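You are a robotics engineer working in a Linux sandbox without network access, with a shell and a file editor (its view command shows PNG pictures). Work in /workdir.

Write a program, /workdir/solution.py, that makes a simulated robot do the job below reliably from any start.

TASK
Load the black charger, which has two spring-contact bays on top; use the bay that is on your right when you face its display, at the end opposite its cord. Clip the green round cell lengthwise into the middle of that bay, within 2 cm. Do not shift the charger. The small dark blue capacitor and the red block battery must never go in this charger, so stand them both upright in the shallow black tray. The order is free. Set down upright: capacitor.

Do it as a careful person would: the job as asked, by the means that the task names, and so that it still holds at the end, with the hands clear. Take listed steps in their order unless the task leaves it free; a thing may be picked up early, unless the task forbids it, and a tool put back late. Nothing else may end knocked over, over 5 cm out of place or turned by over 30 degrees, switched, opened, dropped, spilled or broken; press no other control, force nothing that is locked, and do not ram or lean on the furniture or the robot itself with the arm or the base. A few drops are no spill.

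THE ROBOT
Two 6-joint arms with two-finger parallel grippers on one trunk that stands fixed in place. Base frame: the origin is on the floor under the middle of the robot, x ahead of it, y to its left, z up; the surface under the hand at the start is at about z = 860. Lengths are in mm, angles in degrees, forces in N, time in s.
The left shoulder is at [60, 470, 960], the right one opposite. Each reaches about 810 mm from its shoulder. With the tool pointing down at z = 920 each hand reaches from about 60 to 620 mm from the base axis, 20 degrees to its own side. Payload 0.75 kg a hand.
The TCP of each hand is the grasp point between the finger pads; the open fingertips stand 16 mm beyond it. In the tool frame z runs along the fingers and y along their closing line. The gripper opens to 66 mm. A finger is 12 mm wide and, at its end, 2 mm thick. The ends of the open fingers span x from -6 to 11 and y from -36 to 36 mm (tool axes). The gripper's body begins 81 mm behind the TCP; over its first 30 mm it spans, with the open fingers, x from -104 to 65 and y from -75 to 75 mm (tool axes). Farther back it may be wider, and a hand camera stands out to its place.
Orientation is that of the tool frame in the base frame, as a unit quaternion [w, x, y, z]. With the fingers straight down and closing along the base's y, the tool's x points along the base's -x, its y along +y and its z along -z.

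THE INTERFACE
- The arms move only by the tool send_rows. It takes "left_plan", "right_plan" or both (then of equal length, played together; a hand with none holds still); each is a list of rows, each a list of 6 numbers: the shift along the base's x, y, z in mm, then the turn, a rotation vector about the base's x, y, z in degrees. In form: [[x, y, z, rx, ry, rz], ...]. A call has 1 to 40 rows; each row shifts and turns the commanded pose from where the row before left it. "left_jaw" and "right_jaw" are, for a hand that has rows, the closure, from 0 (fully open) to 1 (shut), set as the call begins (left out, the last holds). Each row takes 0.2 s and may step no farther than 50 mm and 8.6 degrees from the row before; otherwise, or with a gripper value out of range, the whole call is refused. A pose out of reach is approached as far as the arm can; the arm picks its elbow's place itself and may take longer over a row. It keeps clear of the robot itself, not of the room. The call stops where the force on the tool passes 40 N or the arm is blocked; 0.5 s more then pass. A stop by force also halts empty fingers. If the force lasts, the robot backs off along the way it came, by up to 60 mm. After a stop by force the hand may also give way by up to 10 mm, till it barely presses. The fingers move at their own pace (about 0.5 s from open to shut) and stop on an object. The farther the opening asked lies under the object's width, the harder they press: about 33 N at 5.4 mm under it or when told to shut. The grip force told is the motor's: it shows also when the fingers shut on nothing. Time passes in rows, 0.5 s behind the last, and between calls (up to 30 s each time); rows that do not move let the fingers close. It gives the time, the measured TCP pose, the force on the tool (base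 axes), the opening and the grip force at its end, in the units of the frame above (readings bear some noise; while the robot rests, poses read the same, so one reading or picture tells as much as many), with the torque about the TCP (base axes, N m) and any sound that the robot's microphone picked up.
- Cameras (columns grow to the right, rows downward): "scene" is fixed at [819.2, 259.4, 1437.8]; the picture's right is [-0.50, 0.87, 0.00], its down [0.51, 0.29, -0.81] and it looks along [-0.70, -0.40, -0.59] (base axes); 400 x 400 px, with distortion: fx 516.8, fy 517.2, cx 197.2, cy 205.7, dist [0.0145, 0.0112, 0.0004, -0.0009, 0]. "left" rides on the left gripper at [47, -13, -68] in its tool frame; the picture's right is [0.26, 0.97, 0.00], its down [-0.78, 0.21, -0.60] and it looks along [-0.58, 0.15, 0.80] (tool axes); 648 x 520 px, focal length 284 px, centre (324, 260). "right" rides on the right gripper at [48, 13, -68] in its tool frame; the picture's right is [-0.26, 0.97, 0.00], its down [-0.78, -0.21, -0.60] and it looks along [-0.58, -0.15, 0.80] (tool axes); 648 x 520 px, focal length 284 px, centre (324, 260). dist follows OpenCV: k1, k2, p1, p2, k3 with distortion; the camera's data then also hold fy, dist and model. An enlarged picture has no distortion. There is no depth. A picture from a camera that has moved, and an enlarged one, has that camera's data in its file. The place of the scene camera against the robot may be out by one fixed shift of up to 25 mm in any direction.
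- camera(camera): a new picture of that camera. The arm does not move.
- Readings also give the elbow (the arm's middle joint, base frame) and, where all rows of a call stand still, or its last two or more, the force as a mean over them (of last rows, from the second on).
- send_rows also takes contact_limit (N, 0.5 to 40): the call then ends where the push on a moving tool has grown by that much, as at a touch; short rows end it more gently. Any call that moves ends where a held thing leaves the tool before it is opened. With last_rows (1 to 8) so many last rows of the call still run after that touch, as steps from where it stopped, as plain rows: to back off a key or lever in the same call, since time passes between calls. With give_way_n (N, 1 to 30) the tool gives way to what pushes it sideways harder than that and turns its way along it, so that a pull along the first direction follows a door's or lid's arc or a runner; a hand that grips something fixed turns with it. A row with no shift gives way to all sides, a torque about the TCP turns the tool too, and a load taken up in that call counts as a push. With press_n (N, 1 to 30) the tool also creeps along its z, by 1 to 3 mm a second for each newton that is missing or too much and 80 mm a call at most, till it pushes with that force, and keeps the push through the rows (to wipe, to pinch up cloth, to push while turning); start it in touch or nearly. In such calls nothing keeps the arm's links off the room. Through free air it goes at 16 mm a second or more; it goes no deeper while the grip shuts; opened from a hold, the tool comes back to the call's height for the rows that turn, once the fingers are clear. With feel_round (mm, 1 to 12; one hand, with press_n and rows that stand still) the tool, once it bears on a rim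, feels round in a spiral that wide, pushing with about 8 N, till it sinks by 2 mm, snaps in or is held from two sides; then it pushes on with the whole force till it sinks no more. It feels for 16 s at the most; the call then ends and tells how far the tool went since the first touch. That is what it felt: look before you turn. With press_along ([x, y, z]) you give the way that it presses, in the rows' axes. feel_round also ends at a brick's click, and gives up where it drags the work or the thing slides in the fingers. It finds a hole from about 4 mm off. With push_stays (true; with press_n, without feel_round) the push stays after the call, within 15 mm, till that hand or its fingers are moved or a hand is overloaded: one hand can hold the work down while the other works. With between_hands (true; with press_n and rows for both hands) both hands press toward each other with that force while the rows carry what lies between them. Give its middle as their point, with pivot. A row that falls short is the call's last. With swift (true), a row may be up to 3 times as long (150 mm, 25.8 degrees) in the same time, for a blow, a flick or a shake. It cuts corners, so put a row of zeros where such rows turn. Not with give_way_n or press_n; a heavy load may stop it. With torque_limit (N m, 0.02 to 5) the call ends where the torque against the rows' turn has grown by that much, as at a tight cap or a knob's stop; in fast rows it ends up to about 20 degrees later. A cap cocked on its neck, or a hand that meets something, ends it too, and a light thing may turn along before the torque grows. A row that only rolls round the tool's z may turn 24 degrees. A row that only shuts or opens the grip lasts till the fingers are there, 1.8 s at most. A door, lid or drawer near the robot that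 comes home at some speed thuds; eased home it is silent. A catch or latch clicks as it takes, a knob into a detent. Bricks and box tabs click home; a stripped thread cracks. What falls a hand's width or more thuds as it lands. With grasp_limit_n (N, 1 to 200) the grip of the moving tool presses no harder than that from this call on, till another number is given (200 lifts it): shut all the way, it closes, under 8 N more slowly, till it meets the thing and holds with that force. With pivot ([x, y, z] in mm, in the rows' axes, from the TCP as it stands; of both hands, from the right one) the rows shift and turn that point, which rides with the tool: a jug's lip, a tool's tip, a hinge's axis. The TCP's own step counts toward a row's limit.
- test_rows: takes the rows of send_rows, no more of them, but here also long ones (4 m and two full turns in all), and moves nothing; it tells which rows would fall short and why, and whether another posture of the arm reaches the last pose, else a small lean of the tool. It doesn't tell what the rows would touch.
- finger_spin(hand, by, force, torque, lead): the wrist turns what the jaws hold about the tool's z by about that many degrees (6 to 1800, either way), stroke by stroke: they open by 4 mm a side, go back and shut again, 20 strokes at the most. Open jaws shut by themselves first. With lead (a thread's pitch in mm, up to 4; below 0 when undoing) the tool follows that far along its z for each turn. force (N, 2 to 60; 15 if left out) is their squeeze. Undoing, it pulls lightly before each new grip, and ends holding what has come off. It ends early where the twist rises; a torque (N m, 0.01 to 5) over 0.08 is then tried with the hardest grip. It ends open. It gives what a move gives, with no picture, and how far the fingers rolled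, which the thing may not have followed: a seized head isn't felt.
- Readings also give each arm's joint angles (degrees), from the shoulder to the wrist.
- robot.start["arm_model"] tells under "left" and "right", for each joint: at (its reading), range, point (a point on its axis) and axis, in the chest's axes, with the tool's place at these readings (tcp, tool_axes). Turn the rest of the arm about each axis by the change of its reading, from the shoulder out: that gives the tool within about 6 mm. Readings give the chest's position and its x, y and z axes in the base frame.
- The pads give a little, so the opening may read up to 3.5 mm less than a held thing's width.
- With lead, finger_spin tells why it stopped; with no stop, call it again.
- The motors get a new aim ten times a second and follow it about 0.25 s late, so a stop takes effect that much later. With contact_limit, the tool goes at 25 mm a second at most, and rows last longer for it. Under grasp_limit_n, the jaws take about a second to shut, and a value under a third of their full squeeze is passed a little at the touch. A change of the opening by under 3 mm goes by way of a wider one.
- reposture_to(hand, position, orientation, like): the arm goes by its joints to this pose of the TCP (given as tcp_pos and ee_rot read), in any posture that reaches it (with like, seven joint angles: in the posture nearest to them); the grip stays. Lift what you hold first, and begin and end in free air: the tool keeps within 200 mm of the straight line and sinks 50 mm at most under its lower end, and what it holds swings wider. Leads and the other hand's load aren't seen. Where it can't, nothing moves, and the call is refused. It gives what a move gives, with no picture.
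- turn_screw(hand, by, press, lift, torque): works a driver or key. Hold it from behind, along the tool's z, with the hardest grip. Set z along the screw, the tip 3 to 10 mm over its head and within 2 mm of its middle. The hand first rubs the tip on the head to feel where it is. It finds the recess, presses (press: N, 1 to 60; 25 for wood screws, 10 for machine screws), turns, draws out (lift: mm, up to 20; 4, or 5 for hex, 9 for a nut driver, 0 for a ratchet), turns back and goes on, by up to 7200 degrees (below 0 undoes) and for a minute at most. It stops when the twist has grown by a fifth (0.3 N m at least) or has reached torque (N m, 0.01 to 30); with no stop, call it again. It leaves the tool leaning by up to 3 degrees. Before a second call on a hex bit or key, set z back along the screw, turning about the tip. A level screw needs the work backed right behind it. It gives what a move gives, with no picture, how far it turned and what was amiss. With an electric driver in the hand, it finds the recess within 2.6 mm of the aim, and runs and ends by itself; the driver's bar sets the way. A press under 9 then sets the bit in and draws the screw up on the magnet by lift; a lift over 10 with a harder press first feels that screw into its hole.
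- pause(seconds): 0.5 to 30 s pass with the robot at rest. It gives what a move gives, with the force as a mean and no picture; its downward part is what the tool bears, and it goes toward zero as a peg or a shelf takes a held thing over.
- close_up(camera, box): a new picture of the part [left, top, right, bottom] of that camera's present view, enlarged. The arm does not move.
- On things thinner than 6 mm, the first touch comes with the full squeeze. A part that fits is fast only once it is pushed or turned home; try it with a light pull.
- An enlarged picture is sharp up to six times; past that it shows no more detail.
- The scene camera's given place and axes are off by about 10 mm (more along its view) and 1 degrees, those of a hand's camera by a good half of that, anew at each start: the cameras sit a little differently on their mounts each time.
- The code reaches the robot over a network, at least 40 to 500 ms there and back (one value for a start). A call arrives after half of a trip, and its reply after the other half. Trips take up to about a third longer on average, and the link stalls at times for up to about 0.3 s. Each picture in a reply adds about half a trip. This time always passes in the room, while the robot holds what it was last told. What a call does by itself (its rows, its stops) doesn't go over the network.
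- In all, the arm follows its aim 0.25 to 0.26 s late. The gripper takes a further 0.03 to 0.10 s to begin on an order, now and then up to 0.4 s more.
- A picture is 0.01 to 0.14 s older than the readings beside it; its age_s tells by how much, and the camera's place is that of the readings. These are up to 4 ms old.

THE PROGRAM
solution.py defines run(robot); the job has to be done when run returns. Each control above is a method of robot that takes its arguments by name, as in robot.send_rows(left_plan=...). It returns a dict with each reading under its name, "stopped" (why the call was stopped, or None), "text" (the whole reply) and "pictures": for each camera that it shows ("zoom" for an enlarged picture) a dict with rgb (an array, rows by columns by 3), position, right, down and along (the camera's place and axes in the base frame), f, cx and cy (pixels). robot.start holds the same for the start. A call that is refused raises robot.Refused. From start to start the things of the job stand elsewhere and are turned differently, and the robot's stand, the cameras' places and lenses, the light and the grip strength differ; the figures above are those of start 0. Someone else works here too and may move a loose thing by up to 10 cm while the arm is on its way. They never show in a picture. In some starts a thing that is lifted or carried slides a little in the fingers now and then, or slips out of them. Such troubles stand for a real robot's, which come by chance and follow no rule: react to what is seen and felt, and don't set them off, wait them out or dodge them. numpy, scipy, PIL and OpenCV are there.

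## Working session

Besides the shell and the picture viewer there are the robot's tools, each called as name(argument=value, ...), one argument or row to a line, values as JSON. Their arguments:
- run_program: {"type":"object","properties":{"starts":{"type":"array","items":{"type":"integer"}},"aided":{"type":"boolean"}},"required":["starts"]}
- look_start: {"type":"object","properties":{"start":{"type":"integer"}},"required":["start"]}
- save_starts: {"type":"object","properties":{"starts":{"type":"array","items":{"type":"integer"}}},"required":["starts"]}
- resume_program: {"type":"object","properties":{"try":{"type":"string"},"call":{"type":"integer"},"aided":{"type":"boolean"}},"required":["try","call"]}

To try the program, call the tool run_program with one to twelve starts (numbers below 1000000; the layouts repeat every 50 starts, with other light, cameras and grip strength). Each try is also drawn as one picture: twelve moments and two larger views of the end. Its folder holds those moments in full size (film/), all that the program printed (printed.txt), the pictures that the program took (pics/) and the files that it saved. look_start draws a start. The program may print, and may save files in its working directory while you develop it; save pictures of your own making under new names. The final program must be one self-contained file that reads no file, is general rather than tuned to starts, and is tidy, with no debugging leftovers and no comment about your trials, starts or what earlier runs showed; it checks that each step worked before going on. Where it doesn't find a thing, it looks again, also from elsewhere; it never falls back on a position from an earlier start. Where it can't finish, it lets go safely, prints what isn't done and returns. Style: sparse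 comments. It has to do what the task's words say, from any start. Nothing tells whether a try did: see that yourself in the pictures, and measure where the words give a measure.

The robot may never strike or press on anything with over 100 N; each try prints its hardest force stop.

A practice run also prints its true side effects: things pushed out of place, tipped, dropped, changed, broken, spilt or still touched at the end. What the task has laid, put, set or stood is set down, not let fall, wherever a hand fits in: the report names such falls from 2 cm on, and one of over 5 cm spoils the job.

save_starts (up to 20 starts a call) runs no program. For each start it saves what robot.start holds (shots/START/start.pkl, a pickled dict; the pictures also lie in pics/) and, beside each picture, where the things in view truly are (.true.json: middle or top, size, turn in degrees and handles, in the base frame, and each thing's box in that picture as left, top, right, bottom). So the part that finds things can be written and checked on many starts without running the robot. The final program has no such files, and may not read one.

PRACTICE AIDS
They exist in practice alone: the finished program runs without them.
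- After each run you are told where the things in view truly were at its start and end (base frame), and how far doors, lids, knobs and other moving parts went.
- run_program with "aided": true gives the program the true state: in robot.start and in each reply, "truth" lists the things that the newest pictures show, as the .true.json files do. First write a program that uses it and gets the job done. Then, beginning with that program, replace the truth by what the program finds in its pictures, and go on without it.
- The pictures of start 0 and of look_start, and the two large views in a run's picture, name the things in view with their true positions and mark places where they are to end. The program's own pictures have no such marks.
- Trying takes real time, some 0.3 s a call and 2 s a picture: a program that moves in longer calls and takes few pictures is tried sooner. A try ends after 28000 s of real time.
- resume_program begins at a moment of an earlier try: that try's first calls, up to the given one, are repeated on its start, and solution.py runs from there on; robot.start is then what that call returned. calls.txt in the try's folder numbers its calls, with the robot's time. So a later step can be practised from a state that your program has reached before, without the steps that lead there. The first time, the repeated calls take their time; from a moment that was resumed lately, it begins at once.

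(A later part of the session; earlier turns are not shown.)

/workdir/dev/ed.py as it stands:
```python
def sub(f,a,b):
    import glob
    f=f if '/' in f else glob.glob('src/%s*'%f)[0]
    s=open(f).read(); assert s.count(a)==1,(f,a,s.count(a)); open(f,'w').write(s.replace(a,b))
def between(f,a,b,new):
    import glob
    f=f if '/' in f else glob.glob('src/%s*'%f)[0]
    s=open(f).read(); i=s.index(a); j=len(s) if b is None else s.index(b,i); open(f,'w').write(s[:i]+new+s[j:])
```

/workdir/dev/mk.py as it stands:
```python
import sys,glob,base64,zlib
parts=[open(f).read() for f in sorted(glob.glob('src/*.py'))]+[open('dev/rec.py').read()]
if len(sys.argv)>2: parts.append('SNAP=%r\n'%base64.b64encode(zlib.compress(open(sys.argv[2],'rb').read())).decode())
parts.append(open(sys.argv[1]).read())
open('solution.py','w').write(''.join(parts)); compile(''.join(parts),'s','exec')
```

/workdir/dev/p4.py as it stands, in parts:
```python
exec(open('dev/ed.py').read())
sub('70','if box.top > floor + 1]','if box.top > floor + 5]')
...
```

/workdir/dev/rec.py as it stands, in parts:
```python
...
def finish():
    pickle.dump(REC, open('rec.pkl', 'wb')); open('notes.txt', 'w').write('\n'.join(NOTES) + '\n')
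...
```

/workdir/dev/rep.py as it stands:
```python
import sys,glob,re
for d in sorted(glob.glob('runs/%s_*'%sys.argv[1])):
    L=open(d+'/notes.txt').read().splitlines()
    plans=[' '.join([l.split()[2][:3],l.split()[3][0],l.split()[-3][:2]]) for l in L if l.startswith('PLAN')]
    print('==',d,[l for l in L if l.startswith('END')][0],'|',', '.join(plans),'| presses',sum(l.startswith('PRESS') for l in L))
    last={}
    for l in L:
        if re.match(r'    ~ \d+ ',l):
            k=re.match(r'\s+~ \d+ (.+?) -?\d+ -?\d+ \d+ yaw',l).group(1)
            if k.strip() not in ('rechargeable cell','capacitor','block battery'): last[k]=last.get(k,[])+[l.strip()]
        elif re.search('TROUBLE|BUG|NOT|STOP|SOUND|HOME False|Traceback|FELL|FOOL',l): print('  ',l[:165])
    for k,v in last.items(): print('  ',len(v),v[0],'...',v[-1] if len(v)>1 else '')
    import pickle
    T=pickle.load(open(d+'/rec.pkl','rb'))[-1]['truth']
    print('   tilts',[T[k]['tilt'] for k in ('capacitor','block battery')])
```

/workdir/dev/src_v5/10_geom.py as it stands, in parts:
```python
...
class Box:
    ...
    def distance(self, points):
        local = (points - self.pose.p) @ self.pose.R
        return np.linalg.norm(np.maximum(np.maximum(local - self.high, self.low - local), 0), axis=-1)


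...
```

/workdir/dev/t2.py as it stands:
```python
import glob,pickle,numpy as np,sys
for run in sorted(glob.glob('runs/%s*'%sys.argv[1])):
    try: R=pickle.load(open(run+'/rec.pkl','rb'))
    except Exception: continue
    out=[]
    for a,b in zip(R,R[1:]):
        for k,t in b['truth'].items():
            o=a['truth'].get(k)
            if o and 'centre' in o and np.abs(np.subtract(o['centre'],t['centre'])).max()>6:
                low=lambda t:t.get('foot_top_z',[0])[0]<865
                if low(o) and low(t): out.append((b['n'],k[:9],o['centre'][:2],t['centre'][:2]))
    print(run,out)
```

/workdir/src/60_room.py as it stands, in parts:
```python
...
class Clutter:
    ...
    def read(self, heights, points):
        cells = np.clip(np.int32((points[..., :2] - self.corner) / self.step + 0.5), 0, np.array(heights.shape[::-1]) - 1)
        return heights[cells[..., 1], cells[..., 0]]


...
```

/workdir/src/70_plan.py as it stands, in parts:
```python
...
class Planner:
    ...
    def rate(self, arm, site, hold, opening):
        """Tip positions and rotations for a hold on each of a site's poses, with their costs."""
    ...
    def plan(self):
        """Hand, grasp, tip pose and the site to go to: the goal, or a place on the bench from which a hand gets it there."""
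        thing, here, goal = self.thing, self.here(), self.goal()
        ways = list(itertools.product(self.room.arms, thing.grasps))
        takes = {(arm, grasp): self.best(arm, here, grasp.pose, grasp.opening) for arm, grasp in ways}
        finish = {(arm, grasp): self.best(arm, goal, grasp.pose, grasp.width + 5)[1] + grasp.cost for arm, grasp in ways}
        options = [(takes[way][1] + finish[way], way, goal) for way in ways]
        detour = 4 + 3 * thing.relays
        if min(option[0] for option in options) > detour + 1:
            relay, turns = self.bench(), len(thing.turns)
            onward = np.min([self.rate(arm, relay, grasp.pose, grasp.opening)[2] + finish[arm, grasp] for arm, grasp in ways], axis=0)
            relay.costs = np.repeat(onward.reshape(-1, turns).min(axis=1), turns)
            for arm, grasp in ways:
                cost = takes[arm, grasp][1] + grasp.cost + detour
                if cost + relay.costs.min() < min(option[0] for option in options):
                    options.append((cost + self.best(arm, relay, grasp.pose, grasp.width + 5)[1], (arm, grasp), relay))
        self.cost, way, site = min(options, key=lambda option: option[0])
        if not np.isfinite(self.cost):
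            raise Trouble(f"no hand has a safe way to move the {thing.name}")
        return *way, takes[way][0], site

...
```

```bash
cd /workdir; python3 - <<'E'
exec(open('dev/ed.py').read())
sub('70','''            onward = np.min([self.rate(arm, relay, grasp.pose, grasp.opening)[2] + finish[arm, grasp] for arm, grasp in ways], axis=0)
''','''            onward = np.full(len(relay.costs), np.inf)
            for arm, grasp in sorted(ways, key=finish.get):
                if finish[arm, grasp] < min(min(finish.values()) + 8, onward.max()):
                    onward = np.minimum(onward, self.rate(arm, relay, grasp.pose, grasp.opening)[2] + finish[arm, grasp])
''')
sub('10','''        return np.linalg.norm(np.maximum(np.maximum(local - self.high, self.low - local), 0), axis=-1)
''','''        outside = local - np.clip(local, self.low, self.high)
        return np.sqrt(np.einsum("...i,...i", outside, outside))
''')
E
python3 dev/b6.py 3 11 14 33 34 39 27 10 | grep -E "cell|bench"; python3 dev/mk.py dev/none.py
```

```text
3 batt l 4.2 o46 y   5 p  0 r  0 s400 b61 > bench [304   0 882] y   0 p  0 r  0 s547 b79 3.2s
3 capa l 4.6 o35 y   0 p  0 r  0 s536 b75 > bench [304   0 872] y   0 p  0 r  0 s544 b77 1.7s
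3 cell r 11.8 o22 y  98 p-28 r-14 s291 b21 > bay [498   0 911] y 100 p-14 r-19 s572 b61 7.3s
11 batt l 4.3 o37 y  33 p  0 r  0 s422 b62 > bench [260  -8 882] y   0 p  0 r  0 s536 b77 1.4s
11 cell r 4.9 o30 y  90 p-30 r  0 s482 b50 > bay [448   0 911] y  95 p-15 r -9 s564 b66 3.5s
14 batt l 4.3 o46 y  15 p  0 r  0 s354 b58 > bench [260  -8 882] y   0 p  0 r  0 s536 b77 2.4s
14 cell l 5.6 o22 y -90 p  0 r 19 s480 b56 > bay [448  50 911] y -90 p-14 r  0 s557 b73 7.9s
33 batt l 4.2 o46 y   3 p  0 r  0 s459 b66 > bench [304   0 882] y   0 p  0 r  0 s547 b79 1.7s
33 cell r 8.3 o30 y  90 p -9 r -4 s546 b66 > bench [304   0 867] y  30 p-10 r  0 s512 b62 8.6s
33 cell l 2.8 o30 y  30 p  9 r  0 s542 b76 > bay [498  50 911] y  89 p 23 r -4 s555 b63 4.6s
34 batt l 4.4 o46 y -43 p  0 r  0 s429 b63 > bench [304   0 882] y   0 p  0 r  0 s547 b79 3.2s
34 capa l 5.0 o35 y   0 p  0 r  0 s491 b68 > bench [304   0 872] y   0 p  0 r  0 s544 b77 2.1s
34 cell l 5.3 o22 y -90 p  0 r 19 s485 b55 > bay [498 100 911] y -90 p-14 r  4 s549 b69 7.5s
39 batt l 5.2 o46 y -28 p  0 r  0 s396 b60 > bench [324   0 882] y   0 p  0 r  0 s556 b81 1.9s
39 capa l 5.1 o35 y   0 p  0 r  0 s473 b66 > bench [324   0 872] y   0 p  0 r  0 s553 b79 2.3s
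39 cell l 1.6 o30 y -90 p  0 r  0 s538 b75 > bay [448 100 911] y -90 p-14 r  0 s525 b68 4.0s
27 batt l 4.3 o46 y -18 p  0 r  0 s349 b57 > bench [260  -8 882] y   0 p  0 r  0 s536 b77 1.7s
27 cell r 6.6 o30 y -90 p  0 r  0 s554 b78 > bench [260  -8 867] y -30 p  0 r  0 s517 b71 10.2s
27 cell l 1.7 o30 y -30 p  0 r  0 s531 b74 > bay [448  50 911] y -90 p-14 r  0 s557 b73 5.1s
10 batt l 4.3 o37 y -23 p  0 r  0 s387 b60 > bench [260  -8 882] y   0 p  0 r  0 s536 b76 1.9s
10 capa l 5.3 o35 y -59 p  0 r  0 s461 b64 > bench [260  -8 872] y   0 p  0 r  0 s533 b75 1.6s
10 cell l 3.8 o30 y  88 p  9 r-10 s563 b65 > bay [448 100 911] y  90 p 24 r  0 s501 b59 3.1s
```

run_program(
  starts=[33,34,35,36,37,38,39,13,57,63],
  aided=true,
)

```text
start 33: the program ran to its end; ended at 364 s after 267 calls; force stops 0; side effects: none; picture: runs/029_start33/film.png
truly, at the start (base frame, mm): rechargeable cell middle [490.0, -93.0, 867.0], turned 0.0 degrees; right charger bay top [498.0, 50.0, 896.0], turned 0.0 degrees; capacitor middle [412.0, 50.0, 875.0], turned -147.0 degrees; antistatic tray top [430.0, -200.0, 863.0], turned 0.0 degrees; block battery middle [425.0, 229.0, 884.0], turned -87.0 degrees; antistatic tray middle [430.0, -200.0, 871.0], turned 0.0 degrees; cell charger middle [480.0, 50.0, 883.0], turned 0.0 degrees; cell charger cord middle [501.0, 202.0, 878.0]; cell charger plug middle [490.0, 300.0, 881.0], turned 0.0 degrees; antistatic brush middle [540.0, 220.0, 868.0], turned 0.0 degrees; cleaning cloth middle [368.0, 368.0, 861.0]; supply lead plug middle [588.0, 0.0, 863.0], turned -90.0 degrees; four-port controller board middle [626.0, -324.0, 882.0], turned -90.0 degrees; fan push switch middle [680.0, -291.0, 903.0], slid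 to -0.0 (shut 0.0, open 3.0); blue audio board middle [585.0, 282.0, 865.0], turned -98.0 degrees; supply lead middle [666.0, 99.0, 863.0]
truly, at the end (base frame, mm): rechargeable cell middle [495.0, 52.0, 903.0], turned 1.0 degrees; right charger bay top [496.0, 51.0, 896.0], turned 1.0 degrees; capacitor middle [460.0, -198.0, 879.0], turned -70.0 degrees; antistatic tray top [430.0, -200.0, 863.0], turned 0.0 degrees; block battery middle [398.0, -199.0, 888.0], turned -180.0 degrees; cleaning cloth middle [368.0, 368.0, 861.0]; cell charger plug middle [490.0, 300.0, 881.0], turned 0.0 degrees; antistatic tray middle [430.0, -200.0, 871.0], turned 0.0 degrees; cell charger cord middle [500.0, 203.0, 878.0]; antistatic brush middle [540.0, 221.0, 868.0], turned 0.0 degrees; four-port controller board middle [626.0, -324.0, 882.0], turned -90.0 degrees; card loader board middle [640.0, -463.0, 882.0], turned -88.0 degrees; cell charger middle [479.0, 51.0, 883.0], turned 1.0 degrees; left contact spring middle [462.0, 26.0, 903.0], slid to -0.0 (shut 0.0, open 3.0); ultrasonic bath power switch middle [667.0, 374.0, 891.0], turned to -12.0 degrees (shut -12.0, open 12.0); disc hub middle [670.0, -453.0, 919.0], turned to -0.0 degrees (shut 0.0, open 360.0)
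truly, parts that move: fan push switch slides from 0 (shut) to 3 (open) mm: -0 at the start, -0 to -0 on the way, -0 at the end; ultrasonic bath power switch turns from -12 (shut) to 12 (open) degrees: -12 at the start, -12 to -12 on the way, -12 at the end; voltage dial turns from 0 (shut) to 240 (open) degrees: 0 at the start, 0 to 0 on the way, 0 at the end; left contact spring slides from 0 (shut) to 3 (open) mm: -0 at the start, -0 to -0 on the way, -0 at the end; right contact spring slides from 0 (shut) to 3 (open) mm: -0 at the start, -0 to 1.1 on the way, 1.1 at the end; disc hub turns from 0 (shut) to 360 (open) degrees: -0 at the start, -0 to -0 on the way, -0 at the end; bench supply power switch turns from -12 (shut) to 12 (open) degrees: -12 at the start, -12 to -12 on the way, -12 at the end; reset lever turns from 0 (shut) to 22 (open) degrees: -0 at the start, -0 to -0 on the way, -0 at the end
Done: the battery in the tray
Done: the capacitor in the tray
Done: the cell in the charger

start 34: the program ran to its end; ended at 366 s after 222 calls; force stops 0; side effects: none; picture: runs/029_start34/film.png
truly, at the start (base frame, mm): rechargeable cell middle [412.0, 88.0, 867.0], turned 0.0 degrees; right charger bay top [498.0, 100.0, 896.0], turned 0.0 degrees; capacitor middle [406.0, 144.0, 875.0], turned -114.0 degrees; antistatic tray top [430.0, -150.0, 863.0], turned 0.0 degrees; block battery middle [406.0, 257.0, 884.0], turned 47.0 degrees; left contact spring middle [463.0, 75.0, 903.0], slid to -0.0 (shut 0.0, open 3.0); cell charger middle [480.0, 100.0, 883.0], turned 0.0 degrees; right contact spring middle [498.0, 75.0, 903.0], slid to -0.0 (shut 0.0, open 3.0); cell charger cord middle [501.0, 252.0, 878.0];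 antistatic tray middle [430.0, -150.0, 871.0], turned 0.0 degrees; cell charger plug middle [490.0, 350.0, 881.0], turned 0.0 degrees; antistatic brush middle [540.0, 270.0, 868.0], turned 0.0 degrees; cleaning cloth middle [368.0, 418.0, 861.0]; supply lead plug middle [588.0, 50.0, 863.0], turned -90.0 degrees; blue audio board middle [585.0, 332.0, 865.0], turned -98.0 degrees; supply lead middle [666.0, 149.0, 863.0]
truly, at the end (base frame, mm): rechargeable cell middle [497.0, 101.0, 903.0], turned 0.0 degrees; right charger bay top [498.0, 100.0, 896.0], turned 0.0 degrees; capacitor middle [474.0, -149.0, 879.0], turned -158.0 degrees; antistatic tray top [430.0, -150.0, 863.0], turned 0.0 degrees; block battery middle [396.0, -152.0, 888.0], turned -63.0 degrees; cleaning cloth middle [368.0, 418.0, 861.0]; cell charger plug middle [490.0, 350.0, 881.0], turned 0.0 degrees; cell charger cord middle [501.0, 252.0, 878.0]; antistatic tray middle [430.0, -150.0, 871.0], turned 0.0 degrees; antistatic brush middle [540.0, 270.0, 868.0], turned 0.0 degrees; cell charger middle [480.0, 100.0, 883.0], turned 0.0 degrees; left contact spring middle [463.0, 75.0, 903.0], slid to -0.0 (shut 0.0, open 3.0); right contact spring middle [498.0, 74.0, 903.0], slid to 1.2 (shut 0.0, open 3.0); four-port controller board middle [626.0, -274.0, 882.0], turned -90.0 degrees; card loader board middle [640.0, -413.0, 882.0], turned -88.0 degrees; ultrasonic bath power switch middle [667.0, 424.0, 891.0], turned to -12.0 degrees (shut -12.0, open 12.0)
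truly, parts that move: left contact spring slides from 0 (shut) to 3 (open) mm: -0 at the start, -0 to -0 on the way, -0 at the end; right contact spring slides from 0 (shut) to 3 (open) mm: -0 at the start, -0 to 1.2 on the way, 1.2 at the end; ultrasonic bath power switch turns from -12 (shut) to 12 (open) degrees: -12 at the start, -12 to -12 on the way, -12 at the end; disc hub turns from 0 (shut) to 360 (open) degrees: -0 at the start, -0 to -0 on the way, -0 at the end; fan push switch slides from 0 (shut) to 3 (open) mm: -0 at the start, -0 to -0 on the way, -0 at the end; reset lever turns from 0 (shut) to 22 (open) degrees: -0 at the start, -0 to -0 on the way, -0 at the end; fan rotor turns from 0 (shut) to 360 (open) degrees: 0 at the start, 0 to 0 on the way, 0 at the end; voltage dial turns from 0 (shut) to 240 (open) degrees: 0 at the start, 0 to 0 on the way, 0 at the end
Done: the battery in the tray
Done: the capacitor in the tray
Done: the cell in the charger

start 35: the program ran to its end; ended at 299 s after 226 calls; force stops 0; side effects: none; picture: runs/029_start35/film.png
truly, at the start (base frame, mm): rechargeable cell middle [332.0, -73.0, 867.0], turned 0.0 degrees; right charger bay top [448.0, 0.0, 896.0], turned 0.0 degrees; capacitor middle [254.0, 83.0, 875.0], turned 152.0 degrees; antistatic tray top [380.0, -250.0, 863.0], turned 0.0 degrees; block battery middle [299.0, 154.0, 884.0], turned 140.0 degrees; antistatic tray middle [380.0, -250.0, 871.0], turned 0.0 degrees; cell charger middle [430.0, 0.0, 883.0], turned 0.0 degrees; right contact spring middle [448.0, -25.0, 903.0], slid to -0.0 (shut 0.0, open 3.0); cell charger cord middle [451.0, 152.0, 878.0]; cell charger plug middle [440.0, 250.0, 881.0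], turned 0.0 degrees; antistatic brush middle [490.0, 170.0, 868.0], turned 0.0 degrees; supply lead plug middle [538.0, -50.0, 863.0], turned -90.0 degrees; cleaning cloth middle [318.0, 318.0, 861.0]; blue audio board middle [535.0, 232.0, 865.0], turned -98.0 degrees; four-port controller board middle [576.0, -374.0, 882.0], turned -90.0 degrees; supply lead middle [616.0, 49.0, 863.0]
truly, at the end (base frame, mm): rechargeable cell middle [447.0, 1.0, 903.0], turned 1.0 degrees; right charger bay top [448.0, 1.0, 896.0], turned 1.0 degrees; capacitor middle [426.0, -249.0, 879.0], turned 81.0 degrees; antistatic tray top [380.0, -250.0, 863.0], turned 0.0 degrees; block battery middle [349.0, -248.0, 888.0], turned 149.0 degrees; cleaning cloth middle [318.0, 318.0, 861.0]; antistatic tray middle [380.0, -250.0, 871.0], turned 0.0 degrees; cell charger plug middle [440.0, 251.0, 881.0], turned 0.0 degrees; lab beaker middle [525.0, 390.0, 907.0], turned -90.0 degrees; jug of flux cleaner middle [505.0, 500.0, 923.0], turned 0.0 degrees; cell charger cord middle [451.0, 153.0, 878.0]; four-port controller board middle [576.0, -374.0, 882.0], turned -90.0 degrees; antistatic brush middle [490.0, 171.0, 868.0], turned -1.0 degrees; blue audio board middle [535.0, 232.0, 865.0], turned -98.0 degrees; ultrasonic bath power switch middle [617.0, 324.0, 891.0], turned to -12.0 degrees (shut -12.0, open 12.0); card loader board middle [590.0, -513.0, 882.0], turned -88.0 degrees
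truly, parts that move: right contact spring slides from 0 (shut) to 3 (open) mm: -0 at the start, -0 to 1.8 on the way, 1.2 at the end; ultrasonic bath power switch turns from -12 (shut) to 12 (open) degrees: -12 at the start, -12 to -12 on the way, -12 at the end; fan push switch slides from 0 (shut) to 3 (open) mm: -0 at the start, -0 to -0 on the way, -0 at the end; disc hub turns from 0 (shut) to 360 (open) degrees: -0 at the start, -0 to -0 on the way, -0 at the end; left contact spring slides from 0 (shut) to 3 (open) mm: -0 at the start, -0 to -0 on the way, -0 at the end; bath start button slides from 0 (shut) to 2 (open) mm: -0 at the start, -0 to -0 on the way, -0 at the end; reset lever turns from 0 (shut) to 22 (open) degrees: -0 at the start, -0 to -0 on the way, -0 at the end
Done: the battery in the tray
Done: the capacitor in the tray
Done: the cell in the charger

start 36: the program ran to its end; ended at 298 s after 237 calls; force stops 0; side effects: none; picture: runs/029_start36/film.png
truly, at the start (base frame, mm): rechargeable cell middle [305.0, -93.0, 867.0], turned 0.0 degrees; right charger bay top [448.0, 50.0, 896.0], turned 0.0 degrees; capacitor middle [303.0, 133.0, 875.0], turned 81.0 degrees; antistatic tray top [380.0, -200.0, 863.0], turned 0.0 degrees; block battery middle [288.0, 214.0, 884.0], turned -20.0 degrees; antistatic tray middle [380.0, -200.0, 871.0], turned 0.0 degrees; cell charger middle [430.0, 50.0, 883.0], turned 0.0 degrees; cell charger cord middle [451.0, 202.0, 878.0]; antistatic brush middle [490.0, 220.0, 868.0], turned 0.0 degrees; cell charger plug middle [440.0, 300.0, 881.0], turned 0.0 degrees; supply lead plug middle [538.0, 0.0, 863.0], turned -90.0 degrees; cleaning cloth middle [318.0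, 368.0, 861.0]; four-port controller board middle [576.0, -324.0, 882.0], turned -90.0 degrees; fan push switch middle [630.0, -291.0, 903.0], slid to -0.0 (shut 0.0, open 3.0); blue audio board middle [535.0, 282.0, 865.0], turned -98.0 degrees; supply lead middle [616.0, 99.0, 863.0]
truly, at the end (base frame, mm): rechargeable cell middle [446.0, 51.0, 903.0], turned 0.0 degrees; right charger bay top [447.0, 50.0, 896.0], turned 0.0 degrees; capacitor middle [426.0, -200.0, 879.0], turned -8.0 degrees; antistatic tray top [380.0, -200.0, 863.0], turned 0.0 degrees; block battery middle [351.0, -201.0, 888.0], turned 0.0 degrees; cleaning cloth middle [318.0, 368.0, 861.0]; cell charger plug middle [440.0, 300.0, 881.0], turned 0.0 degrees; antistatic tray middle [380.0, -200.0, 871.0], turned 0.0 degrees; lab beaker middle [525.0, 440.0, 907.0], turned -90.0 degrees; cell charger cord middle [451.0, 202.0, 878.0]; jug of flux cleaner middle [505.0, 550.0, 923.0], turned 0.0 degrees; antistatic brush middle [490.0, 220.0, 868.0], turned 0.0 degrees; blue audio board middle [535.0, 282.0, 865.0], turned -98.0 degrees; four-port controller board middle [576.0, -324.0, 882.0], turned -90.0 degrees; card loader board middle [590.0, -463.0, 882.0], turned -88.0 degrees; ultrasonic bath power switch middle [617.0, 374.0, 891.0], turned to -12.0 degrees (shut -12.0, open 12.0)
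truly, parts that move: fan push switch slides from 0 (shut) to 3 (open) mm: -0 at the start, -0 to -0 on the way, -0 at the end; ultrasonic bath power switch turns from -12 (shut) to 12 (open) degrees: -12 at the start, -12 to -12 on the way, -12 at the end; left contact spring slides from 0 (shut) to 3 (open) mm: -0 at the start, -0 to -0 on the way, -0 at the end; right contact spring slides from 0 (shut) to 3 (open) mm: -0 at the start, -0 to 1.3 on the way, 1.1 at the end; disc hub turns from 0 (shut) to 360 (open) degrees: -0 at the start, -0 to -0 on the way, -0 at the end; reset lever turns from 0 (shut) to 22 (open) degrees: -0 at the start, -0 to -0 on the way, -0 at the end; voltage dial turns from 0 (shut) to 240 (open) degrees: 0 at the start, 0 to 0 on the way, 0 at the end
Done: the battery in the tray
Done: the capacitor in the tray
Done: the cell in the charger

start 37: the program ran to its end; ended at 389 s after 251 calls; force stops 0; side effects: none; picture: runs/029_start37/film.png
truly, at the start (base frame, mm): rechargeable cell middle [309.0, -51.0, 867.0], turned 0.0 degrees; right charger bay top [448.0, 100.0, 896.0], turned 0.0 degrees; capacitor middle [306.0, 128.0, 875.0], turned 16.0 degrees; antistatic tray top [380.0, -150.0, 863.0], turned 0.0 degrees; block battery middle [384.0, 284.0, 884.0], turned -136.0 degrees; antistatic tray middle [380.0, -150.0, 871.0], turned 0.0 degrees; left contact spring middle [413.0, 75.0, 903.0], slid to -0.0 (shut 0.0, open 3.0); cell charger middle [430.0, 100.0, 883.0], turned 0.0 degrees; cell charger cord middle [451.0, 252.0, 878.0]; four-port controller board middle [576.0, -274.0, 882.0], turned -90.0 degrees; supply lead plug middle [538.0, 50.0, 863.0], turned -90.0 degrees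; antistatic brush middle [490.0, 270.0, 868.0], turned 0.0 degrees; cell charger plug middle [440.0, 350.0, 881.0], turned 0.0 degrees; fan push switch middle [630.0, -241.0, 903.0], slid to -0.0 (shut 0.0, open 3.0); cleaning cloth middle [318.0, 418.0, 861.0]; printed fan bracket middle [650.0, -251.0, 890.0], turned -94.0 degrees
truly, at the end (base frame, mm): rechargeable cell middle [448.0, 101.0, 903.0], turned 0.0 degrees; right charger bay top [448.0, 100.0, 896.0], turned 0.0 degrees; capacitor middle [427.0, -149.0, 879.0], turned -69.0 degrees; antistatic tray top [380.0, -150.0, 863.0], turned 0.0 degrees; block battery middle [349.0, -149.0, 888.0], turned -180.0 degrees; cleaning cloth middle [318.0, 418.0, 861.0]; cell charger plug middle [440.0, 350.0, 881.0], turned 0.0 degrees; cell charger cord middle [451.0, 252.0, 878.0]; antistatic brush middle [490.0, 270.0, 868.0], turned 0.0 degrees; antistatic tray middle [380.0, -150.0, 871.0], turned 0.0 degrees; blue audio board middle [535.0, 332.0, 865.0], turned -98.0 degrees; cell charger middle [430.0, 100.0, 883.0], turned 0.0 degrees; four-port controller board middle [576.0, -274.0, 882.0], turned -90.0 degrees; left contact spring middle [413.0, 75.0, 903.0], slid to -0.0 (shut 0.0, open 3.0); card loader board middle [590.0, -413.0, 882.0], turned -88.0 degrees; right contact spring middle [448.0, 74.0, 903.0], slid to 1.1 (shut 0.0, open 3.0)
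truly, parts that move: left contact spring slides from 0 (shut) to 3 (open) mm: -0 at the start, -0 to -0 on the way, -0 at the end; fan push switch slides from 0 (shut) to 3 (open) mm: -0 at the start, -0 to -0 on the way, -0 at the end; right contact spring slides from 0 (shut) to 3 (open) mm: -0 at the start, -0 to 1.1 on the way, 1.1 at the end; voltage dial turns from 0 (shut) to 240 (open) degrees: 0 at the start, 0 to 0 on the way, 0 at the end; disc hub turns from 0 (shut) to 360 (open) degrees: -0 at the start, -0 to -0 on the way, -0 at the end; ultrasonic bath power switch turns from -12 (shut) to 12 (open) degrees: -12 at the start, -12 to -12 on the way, -12 at the end; bath start button slides from 0 (shut) to 2 (open) mm: -0 at the start, -0 to -0 on the way, -0 at the end; reset lever turns from 0 (shut) to 22 (open) degrees: -0 at the start, -0 to -0 on the way, -0 at the end
Done: the battery in the tray
Done: the capacitor in the tray
Done: the cell in the charger

start 38: the program ran to its end; ended at 290 s after 210 calls; force stops 0; side effects: none; picture: runs/029_start38/film.png
truly, at the start (base frame, mm): rechargeable cell middle [381.0, -19.0, 867.0], turned 0.0 degrees; right charger bay top [498.0, 0.0, 896.0], turned 0.0 degrees; capacitor middle [285.0, 124.0, 875.0], turned 125.0 degrees; antistatic tray top [430.0, -250.0, 863.0], turned 0.0 degrees; block battery middle [359.0, 157.0, 884.0], turned 165.0 degrees; antistatic tray middle [430.0, -250.0, 871.0], turned 0.0 degrees; left contact spring middle [463.0, -25.0, 903.0], slid to -0.0 (shut 0.0, open 3.0); cell charger middle [480.0, 0.0, 883.0], turned 0.0 degrees; cell charger cord middle [501.0, 152.0, 878.0]; cleaning cloth middle [368.0, 318.0, 861.0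]; cell charger plug middle [490.0, 250.0, 881.0], turned 0.0 degrees; four-port controller board middle [626.0, -374.0, 882.0], turned -90.0 degrees; supply lead plug middle [588.0, -50.0, 863.0], turned -90.0 degrees; antistatic brush middle [540.0, 170.0, 868.0], turned 0.0 degrees; fan push switch middle [680.0, -341.0, 903.0], slid to -0.0 (shut 0.0, open 3.0); printed fan bracket middle [700.0, -351.0, 890.0], turned -94.0 degrees
truly, at the end (base frame, mm): rechargeable cell middle [498.0, 1.0, 903.0], turned -1.0 degrees; right charger bay top [498.0, 0.0, 896.0], turned 0.0 degrees; capacitor middle [475.0, -249.0, 879.0], turned 125.0 degrees; antistatic tray top [430.0, -250.0, 863.0], turned 0.0 degrees; block battery middle [400.0, -245.0, 888.0], turned 165.0 degrees; cleaning cloth middle [368.0, 318.0, 861.0]; antistatic tray middle [430.0, -250.0, 871.0], turned 0.0 degrees; cell charger plug middle [490.0, 250.0, 881.0], turned 0.0 degrees; cell charger cord middle [501.0, 152.0, 878.0]; four-port controller board middle [626.0, -374.0, 882.0], turned -90.0 degrees; antistatic brush middle [540.0, 170.0, 868.0], turned 0.0 degrees; blue audio board middle [585.0, 232.0, 865.0], turned -98.0 degrees; left contact spring middle [463.0, -25.0, 903.0], slid to -0.0 (shut 0.0, open 3.0); card loader board middle [640.0, -513.0, 882.0], turned -88.0 degrees
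truly, parts that move: left contact spring slides from 0 (shut) to 3 (open) mm: -0 at the start, -0 to -0 on the way, -0 at the end; fan push switch slides from 0 (shut) to 3 (open) mm: -0 at the start, -0 to -0 on the way, -0 at the end; bath start button slides from 0 (shut) to 2 (open) mm: -0 at the start, -0 to -0 on the way, -0 at the end; ultrasonic bath power switch turns from -12 (shut) to 12 (open) degrees: -12 at the start, -12 to -12 on the way, -12 at the end; right contact spring slides from 0 (shut) to 3 (open) mm: -0 at the start, -0 to 1.2 on the way, 1.2 at the end; disc hub turns from 0 (shut) to 360 (open) degrees: -0 at the start, -0 to -0 on the way, -0 at the end; reset lever turns from 0 (shut) to 22 (open) degrees: -0 at the start, -0 to -0 on the way, -0 at the end; voltage dial turns from 0 (shut) to 240 (open) degrees: 0 at the start, 0 to 0 on the way, 0 at the end
Done: the battery in the tray
Done: the capacitor in the tray
Done: the cell in the charger

start 39: the program ran to its end; ended at 351 s after 281 calls; force stops 0; side effects: none; picture: runs/029_start39/film.png
truly, at the start (base frame, mm): rechargeable cell middle [249.0, -20.0, 867.0], turned 0.0 degrees; right charger bay top [448.0, 100.0, 896.0], turned 0.0 degrees; capacitor middle [351.0, 119.0, 875.0], turned 80.0 degrees; antistatic tray top [380.0, -150.0, 863.0], turned 0.0 degrees; block battery middle [427.0, 417.0, 884.0], turned -118.0 degrees; antistatic tray middle [380.0, -150.0, 871.0], turned 0.0 degrees; cell charger middle [430.0, 100.0, 883.0], turned 0.0 degrees; cell charger cord middle [451.0, 252.0, 878.0]; cell charger plug middle [440.0, 350.0, 881.0], turned 0.0 degrees; antistatic brush middle [490.0, 270.0, 868.0], turned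 0.0 degrees; cleaning cloth middle [318.0, 418.0, 861.0]; supply lead plug middle [538.0, 50.0, 863.0], turned -90.0 degrees; blue audio board middle [535.0, 332.0, 865.0], turned -98.0 degrees; four-port controller board middle [576.0, -274.0, 882.0], turned -90.0 degrees; supply lead middle [616.0, 149.0, 863.0]; fan push switch middle [630.0, -241.0, 903.0], slid to -0.0 (shut 0.0, open 3.0)
truly, at the end (base frame, mm): rechargeable cell middle [447.0, 100.0, 903.0], turned 0.0 degrees; right charger bay top [448.0, 100.0, 896.0], turned 0.0 degrees; capacitor middle [426.0, -150.0, 879.0], turned 80.0 degrees; antistatic tray top [380.0, -150.0, 863.0], turned 0.0 degrees; block battery middle [348.0, -152.0, 888.0], turned 179.0 degrees; cell charger plug middle [440.0, 350.0, 881.0], turned 0.0 degrees; cell charger cord middle [451.0, 252.0, 878.0]; antistatic tray middle [380.0, -150.0, 871.0], turned 0.0 degrees; antistatic brush middle [490.0, 270.0, 868.0], turned 0.0 degrees; lab beaker middle [525.0, 490.0, 907.0], turned -90.0 degrees; four-port controller board middle [576.0, -274.0, 882.0], turned -90.0 degrees; cell charger middle [430.0, 100.0, 883.0], turned 0.0 degrees; card loader board middle [590.0, -413.0, 882.0], turned -88.0 degrees; left contact spring middle [413.0, 75.0, 903.0], slid to -0.0 (shut 0.0, open 3.0); disc hub middle [620.0, -403.0, 919.0], turned to -0.0 degrees (shut 0.0, open 360.0); right contact spring middle [448.0, 74.0, 903.0], slid to 1.1 (shut 0.0, open 3.0)
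truly, parts that move: fan push switch slides from 0 (shut) to 3 (open) mm: -0 at the start, -0 to -0 on the way, -0 at the end; ultrasonic bath power switch turns from -12 (shut) to 12 (open) degrees: -12 at the start, -12 to -12 on the way, -12 at the end; disc hub turns from 0 (shut) to 360 (open) degrees: -0 at the start, -0 to -0 on the way, -0 at the end; bath start button slides from 0 (shut) to 2 (open) mm: -0 at the start, -0 to -0 on the way, -0 at the end; voltage dial turns from 0 (shut) to 240 (open) degrees: 0 at the start, 0 to 0 on the way, 0 at the end; left contact spring slides from 0 (shut) to 3 (open) mm: -0 at the start, -0 to -0 on the way, -0 at the end; right contact spring slides from 0 (shut) to 3 (open) mm: -0 at the start, -0 to 1.1 on the way, 1.1 at the end; output button slides from 0 (shut) to 2 (open) mm: -0 at the start, -0 to -0 on the way, -0 at the end
Done: the battery in the tray
Done: the capacitor in the tray
Done: the cell in the charger

start 13: the program ran to its end; ended at 342 s after 218 calls; force stops 0; side effects: none; picture: runs/029_start13/film.png
truly, at the start (base frame, mm): rechargeable cell middle [353.0, 22.0, 867.0], turned 0.0 degrees; right charger bay top [448.0, 50.0, 896.0], turned 0.0 degrees; capacitor middle [339.0, 91.0, 875.0], turned -123.0 degrees; antistatic tray top [380.0, -200.0, 863.0], turned 0.0 degrees; block battery middle [271.0, 260.0, 884.0], turned 76.0 degrees; antistatic tray middle [380.0, -200.0, 871.0], turned 0.0 degrees; left contact spring middle [413.0, 25.0, 903.0], slid to -0.0 (shut 0.0, open 3.0); cell charger cord middle [451.0, 202.0, 878.0]; cell charger plug middle [440.0, 300.0, 881.0], turned 0.0 degrees; cell charger middle [430.0, 50.0, 883.0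], turned 0.0 degrees; antistatic brush middle [490.0, 220.0, 868.0], turned 0.0 degrees; cleaning cloth middle [318.0, 368.0, 861.0]; supply lead plug middle [538.0, 0.0, 863.0], turned -90.0 degrees; blue audio board middle [535.0, 282.0, 865.0], turned -98.0 degrees; four-port controller board middle [576.0, -324.0, 882.0], turned -90.0 degrees; fan push switch middle [630.0, -291.0, 903.0], slid to -0.0 (shut 0.0, open 3.0)
truly, at the end (base frame, mm): rechargeable cell middle [446.0, 51.0, 903.0], turned 0.0 degrees; right charger bay top [448.0, 50.0, 896.0], turned 0.0 degrees; capacitor middle [411.0, -199.0, 879.0], turned -59.0 degrees; antistatic tray top [380.0, -200.0, 863.0], turned 0.0 degrees; block battery middle [349.0, -201.0, 888.0], turned 75.0 degrees; cleaning cloth middle [318.0, 368.0, 861.0]; cell charger plug middle [440.0, 300.0, 881.0], turned 0.0 degrees; antistatic tray middle [380.0, -200.0, 871.0], turned 0.0 degrees; lab beaker middle [525.0, 440.0, 907.0], turned -90.0 degrees; cell charger cord middle [451.0, 202.0, 878.0]; antistatic brush middle [490.0, 220.0, 868.0], turned 0.0 degrees; blue audio board middle [535.0, 282.0, 865.0], turned -98.0 degrees; four-port controller board middle [576.0, -324.0, 882.0], turned -90.0 degrees; card loader board middle [590.0, -463.0, 882.0], turned -88.0 degrees; disc hub middle [620.0, -453.0, 919.0], turned to -0.0 degrees (shut 0.0, open 360.0); cell charger middle [430.0, 50.0, 883.0], turned 0.0 degrees
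truly, parts that move: left contact spring slides from 0 (shut) to 3 (open) mm: -0 at the start, -0 to -0 on the way, -0 at the end; fan push switch slides from 0 (shut) to 3 (open) mm: -0 at the start, -0 to -0 on the way, -0 at the end; ultrasonic bath power switch turns from -12 (shut) to 12 (open) degrees: -12 at the start, -12 to -12 on the way, -12 at the end; right contact spring slides from 0 (shut) to 3 (open) mm: -0 at the start, -0 to 1.2 on the way, 1.2 at the end; disc hub turns from 0 (shut) to 360 (open) degrees: -0 at the start, -0 to -0 on the way, -0 at the end; reset lever turns from 0 (shut) to 22 (open) degrees: -0 at the start, -0 to -0 on the way, -0 at the end; output button slides from 0 (shut) to 2 (open) mm: -0 at the start, -0 to -0 on the way, -0 at the end; fan rotor turns from 0 (shut) to 360 (open) degrees: 0 at the start, 0 to 0 on the way, 0 at the end
Done: the battery in the tray
Done: the capacitor in the tray
Done: the cell in the charger

start 57: the program ran to its end; ended at 487 s after 264 calls; force stops 0; side effects: none; picture: runs/029_start57/film.png
truly, at the start (base frame, mm): rechargeable cell middle [371.0, 0.0, 867.0], turned 0.0 degrees; right charger bay top [448.0, 100.0, 896.0], turned 0.0 degrees; capacitor middle [365.0, 222.0, 875.0], turned 58.0 degrees; antistatic tray top [380.0, -150.0, 863.0], turned 0.0 degrees; block battery middle [311.0, 251.0, 884.0], turned 145.0 degrees; left contact spring middle [413.0, 75.0, 903.0], slid to -0.0 (shut 0.0, open 3.0); cell charger middle [430.0, 100.0, 883.0], turned 0.0 degrees; right contact spring middle [448.0, 75.0, 903.0], slid to -0.0 (shut 0.0, open 3.0); cell charger cord middle [451.0, 252.0, 878.0]; antistatic tray middle [380.0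, -150.0, 871.0], turned 0.0 degrees; antistatic brush middle [490.0, 270.0, 868.0], turned 0.0 degrees; supply lead plug middle [538.0, 50.0, 863.0], turned -90.0 degrees; cleaning cloth middle [318.0, 418.0, 861.0]; blue audio board middle [535.0, 332.0, 865.0], turned -98.0 degrees; supply lead middle [616.0, 149.0, 863.0]; four-port controller board middle [576.0, -274.0, 882.0], turned -90.0 degrees
truly, at the end (base frame, mm): rechargeable cell middle [447.0, 102.0, 903.0], turned 1.0 degrees; right charger bay top [448.0, 101.0, 896.0], turned 1.0 degrees; capacitor middle [428.0, -150.0, 879.0], turned 57.0 degrees; antistatic tray top [380.0, -150.0, 863.0], turned 0.0 degrees; block battery middle [349.0, -150.0, 888.0], turned -179.0 degrees; cleaning cloth middle [318.0, 418.0, 861.0]; cell charger plug middle [440.0, 350.0, 881.0], turned 0.0 degrees; cell charger cord middle [451.0, 253.0, 878.0]; antistatic brush middle [490.0, 270.0, 868.0], turned 0.0 degrees; antistatic tray middle [380.0, -150.0, 871.0], turned 0.0 degrees; lab beaker middle [525.0, 490.0, 907.0], turned -90.0 degrees; blue audio board middle [535.0, 332.0, 865.0], turned -98.0 degrees; cell charger middle [430.0, 101.0, 883.0], turned 1.0 degrees; left contact spring middle [413.0, 75.0, 903.0], slid to -0.0 (shut 0.0, open 3.0); four-port controller board middle [576.0, -274.0, 882.0], turned -90.0 degrees; card loader board middle [590.0, -413.0, 882.0], turned -88.0 degrees
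truly, parts that move: left contact spring slides from 0 (shut) to 3 (open) mm: -0 at the start, -0 to -0 on the way, -0 at the end; right contact spring slides from 0 (shut) to 3 (open) mm: -0 at the start, -0 to 1.2 on the way, 1.1 at the end; ultrasonic bath power switch turns from -12 (shut) to 12 (open) degrees: -12 at the start, -12 to -12 on the way, -12 at the end; disc hub turns from 0 (shut) to 360 (open) degrees: -0 at the start, -0 to -0 on the way, -0 at the end; fan push switch slides from 0 (shut) to 3 (open) mm: -0 at the start, -0 to -0 on the way, -0 at the end; reset lever turns from 0 (shut) to 22 (open) degrees: -0 at the start, -0 to -0 on the way, -0 at the end; voltage dial turns from 0 (shut) to 240 (open) degrees: 0 at the start, 0 to 0 on the way, 0 at the end
Done: the battery in the tray
Done: the capacitor in the tray
Done: the cell in the charger

start 63: the program ran to its end; ended at 288 s after 213 calls; force stops 0; side effects: none; picture: runs/029_start63/film.png
truly, at the start (base frame, mm): rechargeable cell middle [353.0, 22.0, 867.0], turned 0.0 degrees; right charger bay top [448.0, 50.0, 896.0], turned 0.0 degrees; capacitor middle [339.0, 91.0, 875.0], turned -123.0 degrees; antistatic tray top [380.0, -200.0, 863.0], turned 0.0 degrees; block battery middle [271.0, 260.0, 884.0], turned 76.0 degrees; antistatic tray middle [380.0, -200.0, 871.0], turned 0.0 degrees; cell charger cord middle [451.0, 202.0, 878.0]; cell charger plug middle [440.0, 300.0, 881.0], turned 0.0 degrees; cell charger middle [430.0, 50.0, 883.0], turned 0.0 degrees; antistatic brush middle [490.0, 220.0, 868.0], turned 0.0 degrees; cleaning cloth middle [318.0, 368.0, 861.0]; blue audio board middle [535.0, 282.0, 865.0], turned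 -98.0 degrees; supply lead plug middle [538.0, 0.0, 863.0], turned -90.0 degrees; four-port controller board middle [576.0, -324.0, 882.0], turned -90.0 degrees; fan push switch middle [630.0, -291.0, 903.0], slid to -0.0 (shut 0.0, open 3.0); supply lead middle [616.0, 99.0, 863.0]
truly, at the end (base frame, mm): rechargeable cell middle [449.0, 51.0, 903.0], turned 0.0 degrees; right charger bay top [447.0, 50.0, 896.0], turned 0.0 degrees; capacitor middle [413.0, -200.0, 879.0], turned -130.0 degrees; antistatic tray top [381.0, -199.0, 863.0], turned 0.0 degrees; block battery middle [350.0, -199.0, 888.0], turned 75.0 degrees; cleaning cloth middle [318.0, 368.0, 861.0]; cell charger plug middle [440.0, 300.0, 881.0], turned 0.0 degrees; antistatic tray middle [381.0, -199.0, 871.0], turned 0.0 degrees; cell charger cord middle [451.0, 202.0, 878.0]; antistatic brush middle [490.0, 220.0, 868.0], turned 0.0 degrees; blue audio board middle [535.0, 282.0, 865.0], turned -98.0 degrees; four-port controller board middle [576.0, -324.0, 882.0], turned -90.0 degrees; card loader board middle [590.0, -463.0, 882.0], turned -88.0 degrees; ultrasonic bath power switch middle [617.0, 374.0, 891.0], turned to -12.0 degrees (shut -12.0, open 12.0); disc hub middle [620.0, -453.0, 919.0], turned to -0.0 degrees (shut 0.0, open 360.0); bath start button middle [620.0, 422.0, 892.0], slid to -0.0 (shut 0.0, open 2.0)
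truly, parts that move: fan push switch slides from 0 (shut) to 3 (open) mm: -0 at the start, -0 to -0 on the way, -0 at the end; ultrasonic bath power switch turns from -12 (shut) to 12 (open) degrees: -12 at the start, -12 to -12 on the way, -12 at the end; left contact spring slides from 0 (shut) to 3 (open) mm: -0 at the start, -0 to -0 on the way, -0 at the end; right contact spring slides from 0 (shut) to 3 (open) mm: -0 at the start, -0 to 1.6 on the way, 1.1 at the end; reset lever turns from 0 (shut) to 22 (open) degrees: -0 at the start, -0 to -0 on the way, -0 at the end; disc hub turns from 0 (shut) to 360 (open) degrees: -0 at the start, -0 to -0 on the way, -0 at the end; bath start button slides from 0 (shut) to 2 (open) mm: -0 at the start, -0 to -0 on the way, -0 at the end; fan rotor turns from 0 (shut) to 360 (open) degrees: 0 at the start, 0 to 0 on the way, 0 at the end
Done: the battery in the tray
Done: the capacitor in the tray
Done: the cell in the charger
```

```bash
cd /workdir; python3 dev/rep.py 029 | uniq -f2 | cut -c1-200; python3 dev/t2.py 029; grep -h "^hold" runs/029_*/notes.txt | awk '$5 !~ /^\[/' | cut -c1-150
```

```text
== runs/029_start13 END 218 341.5 | bat l be, bat r tr, cap r tr, cel l ba | presses 1
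   tilts [0, 0]
== runs/029_start33 END 267 363.8 | bat l be, bat r tr, cap r tr, cel r be, cel l ba | presses 1
   4 ~ 216 CHARGER 480 51 883 yaw 1.0 tilt 0 ... ~ 239 CHARGER 479 51 883 yaw 1.0 tilt 0
   tilts [0, 0]
== runs/029_start34 END 222 365.5 | bat l tr, cap l be, cap r tr, cel l ba | presses 1
   tilts [0, 0]
== runs/029_start35 END 226 298.7 | bat r tr, cap r tr, cel l ba | presses 1
   2 ~ 177 CHARGER 430 2 883 yaw 1.0 tilt 0 ... ~ 194 CHARGER 431 1 883 yaw 1.0 tilt 0
   tilts [0, 0]
== runs/029_start36 END 237 298.2 | bat l be, bat r tr, cap r tr, cel l ba | presses 1
   tilts [0, 0]
== runs/029_start37 END 251 388.8 | bat l be, bat r tr, cap r tr, cel l ba | presses 1
   tilts [0, 0]
== runs/029_start38 END 210 290.0 | bat r tr, cap l be, cap r tr, cel l ba | presses 1
   tilts [0, 0]
== runs/029_start39 END 281 350.7 | bat l be, bat r tr, cap l be, cap r tr, cel l ba | presses 1
   tilts [0, 0]
== runs/029_start57 END 264 486.9 | bat l be, bat r tr, cap l be, cap r tr, cel l ba | presses 1
   1 ~ 216 CHARGER 430 101 883 yaw 1.0 tilt 0 ... 
   tilts [0, 0]
== runs/029_start63 END 213 287.6 | bat l be, bat r tr, cap r tr, cel l ba | presses 1
   1 ~ 125 TRAY 381 -199 871 yaw 0.0 tilt 0 ... 
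   tilts [0, 0]
runs/029_start13 []
runs/029_start33 []
runs/029_start34 []
runs/029_start35 []
runs/029_start36 []
runs/029_start37 []
runs/029_start38 []
runs/029_start39 []
runs/029_start57 []
runs/029_start63 []
hold 84 share 0.60 0.95 [1.3 0.5 9.6] z [  0.6   0.1 -57.3] err [-1.   0.4 -3.5] w 25.4
hold 125 share 0.82 0.26 -0.09 -0.13 [ 1.9  0.1 -4.7] z [-27.3   0.6 -50.4] err [ 0. -1. -5.] w 14.5
hold 133 share 0.82 0.29 -0.09 -0.13 [ 1.6 -0.2 -3.5] z [-28.6   0.2 -49.6] err [-1.5 -1.3 -3.6] w 14.5
hold 132 share 0.79 0.21 -0.09 -0.13 [ 0.1  0.2 -3.8] z [-27.4   0.5 -50.3] err [ 6.4 -2.6 -4.7] w 14.4
hold 144 share 0.83 0.26 0.21 -0.13 [ 0.1  0.1 -3.1] z [-28.    0.5 -50. ] err [ 3.8 -1.6 -3.9] w 14.4
hold 154 share 0.72 0.31 0.18 -0.13 [ 0.7  0.2 -4.3] z [-27.1   0.5 -50.5] err [ 5.4 -3.  -2. ] w 14.4
hold 81 share 0.85 0.74 0.24 0.18 [ 3.2  0.3 -1.5] z [-23.9   0.  -52.1] err [ 5.  -2.2 -7.3] w 25.4
hold 89 share 0.81 0.66 0.24 0.17 [ 4.2  0.4 -2.7] z [-21.4   0.2 -53.2] err [-0.  -4.3  0.4] w 25.4
hold 133 share 0.80 0.78 -0.09 -0.13 [ 1.3 -0.1 -4.2] z [-14.9   0.1 -55.3] err [-2.  -3.2 -5. ] w 14.6
hold 174 share 0.68 0.53 0.61 -0.13 [-0.9 -0.  -3.5] z [ 54.   -0.2 -19.1] err [-4.8  0.5 -1. ] w 12.4
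hold 139 share 0.82 0.21 0.17 -0.13 [ 1.2  0.  -1.9] z [-27.8   0.2 -50.1] err [11.9  1.8 -6.7] w 14.8
hold 147 share 0.76 0.33 -0.09 -0.13 [ 1.6  0.1 -2.7] z [-27.3   0.5 -50.4] err [ 9.6  1.1 -2.2] w 14.8
hold 149 share 0.83 0.60 0.25 0.12 [ 1.6  0.  -4.8] z [-28.    0.2 -50. ] err [ 0.7  2.2 -3.6] w 14.5
hold 159 share 0.77 0.28 -0.09 -0.13 [ 2.   0.1 -5.3] z [-28.1   0.4 -49.9] err [ 2.2  3.2 -1.1] w 14.5
hold 122 share 0.83 0.20 -0.09 -0.13 [ 2.   0.2 -5.1] z [-26.    1.  -51.1] err [-1.1  0.6 -1.3] w 14.6
```

```bash
cd /workdir; cat dev/t2.py; awk '$2>=118 && $2<=130' runs/029_start63/notes.txt | cut -c1-170; ls runs | wc -l
```

```text
import glob,pickle,numpy as np,sys
for run in sorted(glob.glob('runs/%s*'%sys.argv[1])):
    try: R=pickle.load(open(run+'/rec.pkl','rb'))
    except Exception: continue
    out=[]
    for a,b in zip(R,R[1:]):
        for k,t in b['truth'].items():
            o=a['truth'].get(k)
            if o and 'centre' in o and np.abs(np.subtract(o['centre'],t['centre'])).max()>6:
                low=lambda t:t.get('foot_top_z',[0])[0]<865
                if low(o) and low(t): out.append((b['n'],k[:9],o['centre'][:2],t['centre'][:2]))
    print(run,out)
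hold 122 share 0.83 0.20 -0.09 -0.13 [ 2.   0.2 -5.1] z [-26.    1.  -51.1] err [-1.1  0.6 -1.3] w 14.6
spot 123 right battery False
spot 123 right cell False
settle 124 [ 0.7  1.1  2.7  0.1 -0.2  0.2] F [-10.7  -8.4   0.4]
    ~ 125 TRAY 381 -199 871 yaw 0.0 tilt 0
grip 126 24.5 0.0 [ 416.3 -200.7  870.1] y8 p-27 r0
learn 130 right tray share 1.00 72 miss [ 1.   1.3 -0.1 -0.1 -0.  -0. ] surprise 0.7 True [ 379.5 -200.3    0.6]
84
```

```bash
cd /workdir; python3 dev/t2.py 0 | grep -v "\[\]" | cut -c1-220; python3 dev/t2.py 0 | wc -l
```

```text
runs/011_start0 [(170, 'left cont', [413.0, 25.0], [403.0, 26.0]), (170, 'cell char', [430.0, 50.0], [421.0, 51.0]), (170, 'right con', [448.0, 25.0], [438.0, 25.0])]
runs/016_start10 [(49, 'jug of fl', [506.0, 600.0], [509.0, 618.0]), (52, 'jug of fl', [509.0, 618.0], [506.0, 599.0])]
runs/019_start7 [(103, 'block bat', [311.0, 2.0], [343.0, -9.0])]
runs/026_start13 [(64, 'block bat', [271.0, 260.0], [240.0, 221.0])]
runs/028_start15 [(83, 'block bat', [333.0, 6.0], [336.0, -1.0])]
runs/028_start29 [(78, 'block bat', [356.0, 2.0], [361.0, 7.0])]
runs/028_start30 [(352, 'left cont', [399.0, 77.0], [392.0, 77.0])]
runs/028_start31 [(219, 'block bat', [346.0, -195.0], [350.0, -222.0]), (235, 'block bat', [350.0, -222.0], [347.0, -231.0]), (280, 'block bat', [347.0, -231.0], [348.0, -254.0]), (280, 'antistati', [380.0, -200.0], [377
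70
```

```bash
cd /workdir; for d in runs/0[12]*; do [ -f $d/notes.txt ] && awk -v d=$d '/^PLAN/{exit} /^    ~/{print d, $0}' $d/notes.txt; done | cut -c1-140 | head -30
```

```text
runs/015_start0     ~ 63 cell 446 49 920 yaw 0.0 tilt 7
runs/015_start0     ~ 64 cell 449 47 917 yaw 0.0 tilt 7
runs/015_start0     ~ 65 cell 449 48 914 yaw 0.0 tilt 5
runs/015_start0     ~ 66 cell 449 48 909 yaw -1.0 tilt 16
runs/015_start0     ~ 76 cell 449 47 909 yaw -1.0 tilt 16
runs/015_start0     ~ 76 spring 448 23 903 yaw None tilt None
runs/015_start0     ~ 77 cell 449 47 909 yaw 0.0 tilt 16
runs/015_start0     ~ 79 cell 448 50 903 yaw 0.0 tilt 2
runs/015_start0     ~ 80 cell 448 50 903 yaw 0.0 tilt 4
runs/015_start0     ~ 81 spring 447 23 903 yaw None tilt None
runs/015_start0     ~ 82 cell 448 50 903 yaw 0.0 tilt 6
runs/015_start0     ~ 83 cell 448 50 903 yaw 0.0 tilt 8
runs/015_start0     ~~~~~~~~^^^^^^^^^^^^^^^^^^^^^^^^
```

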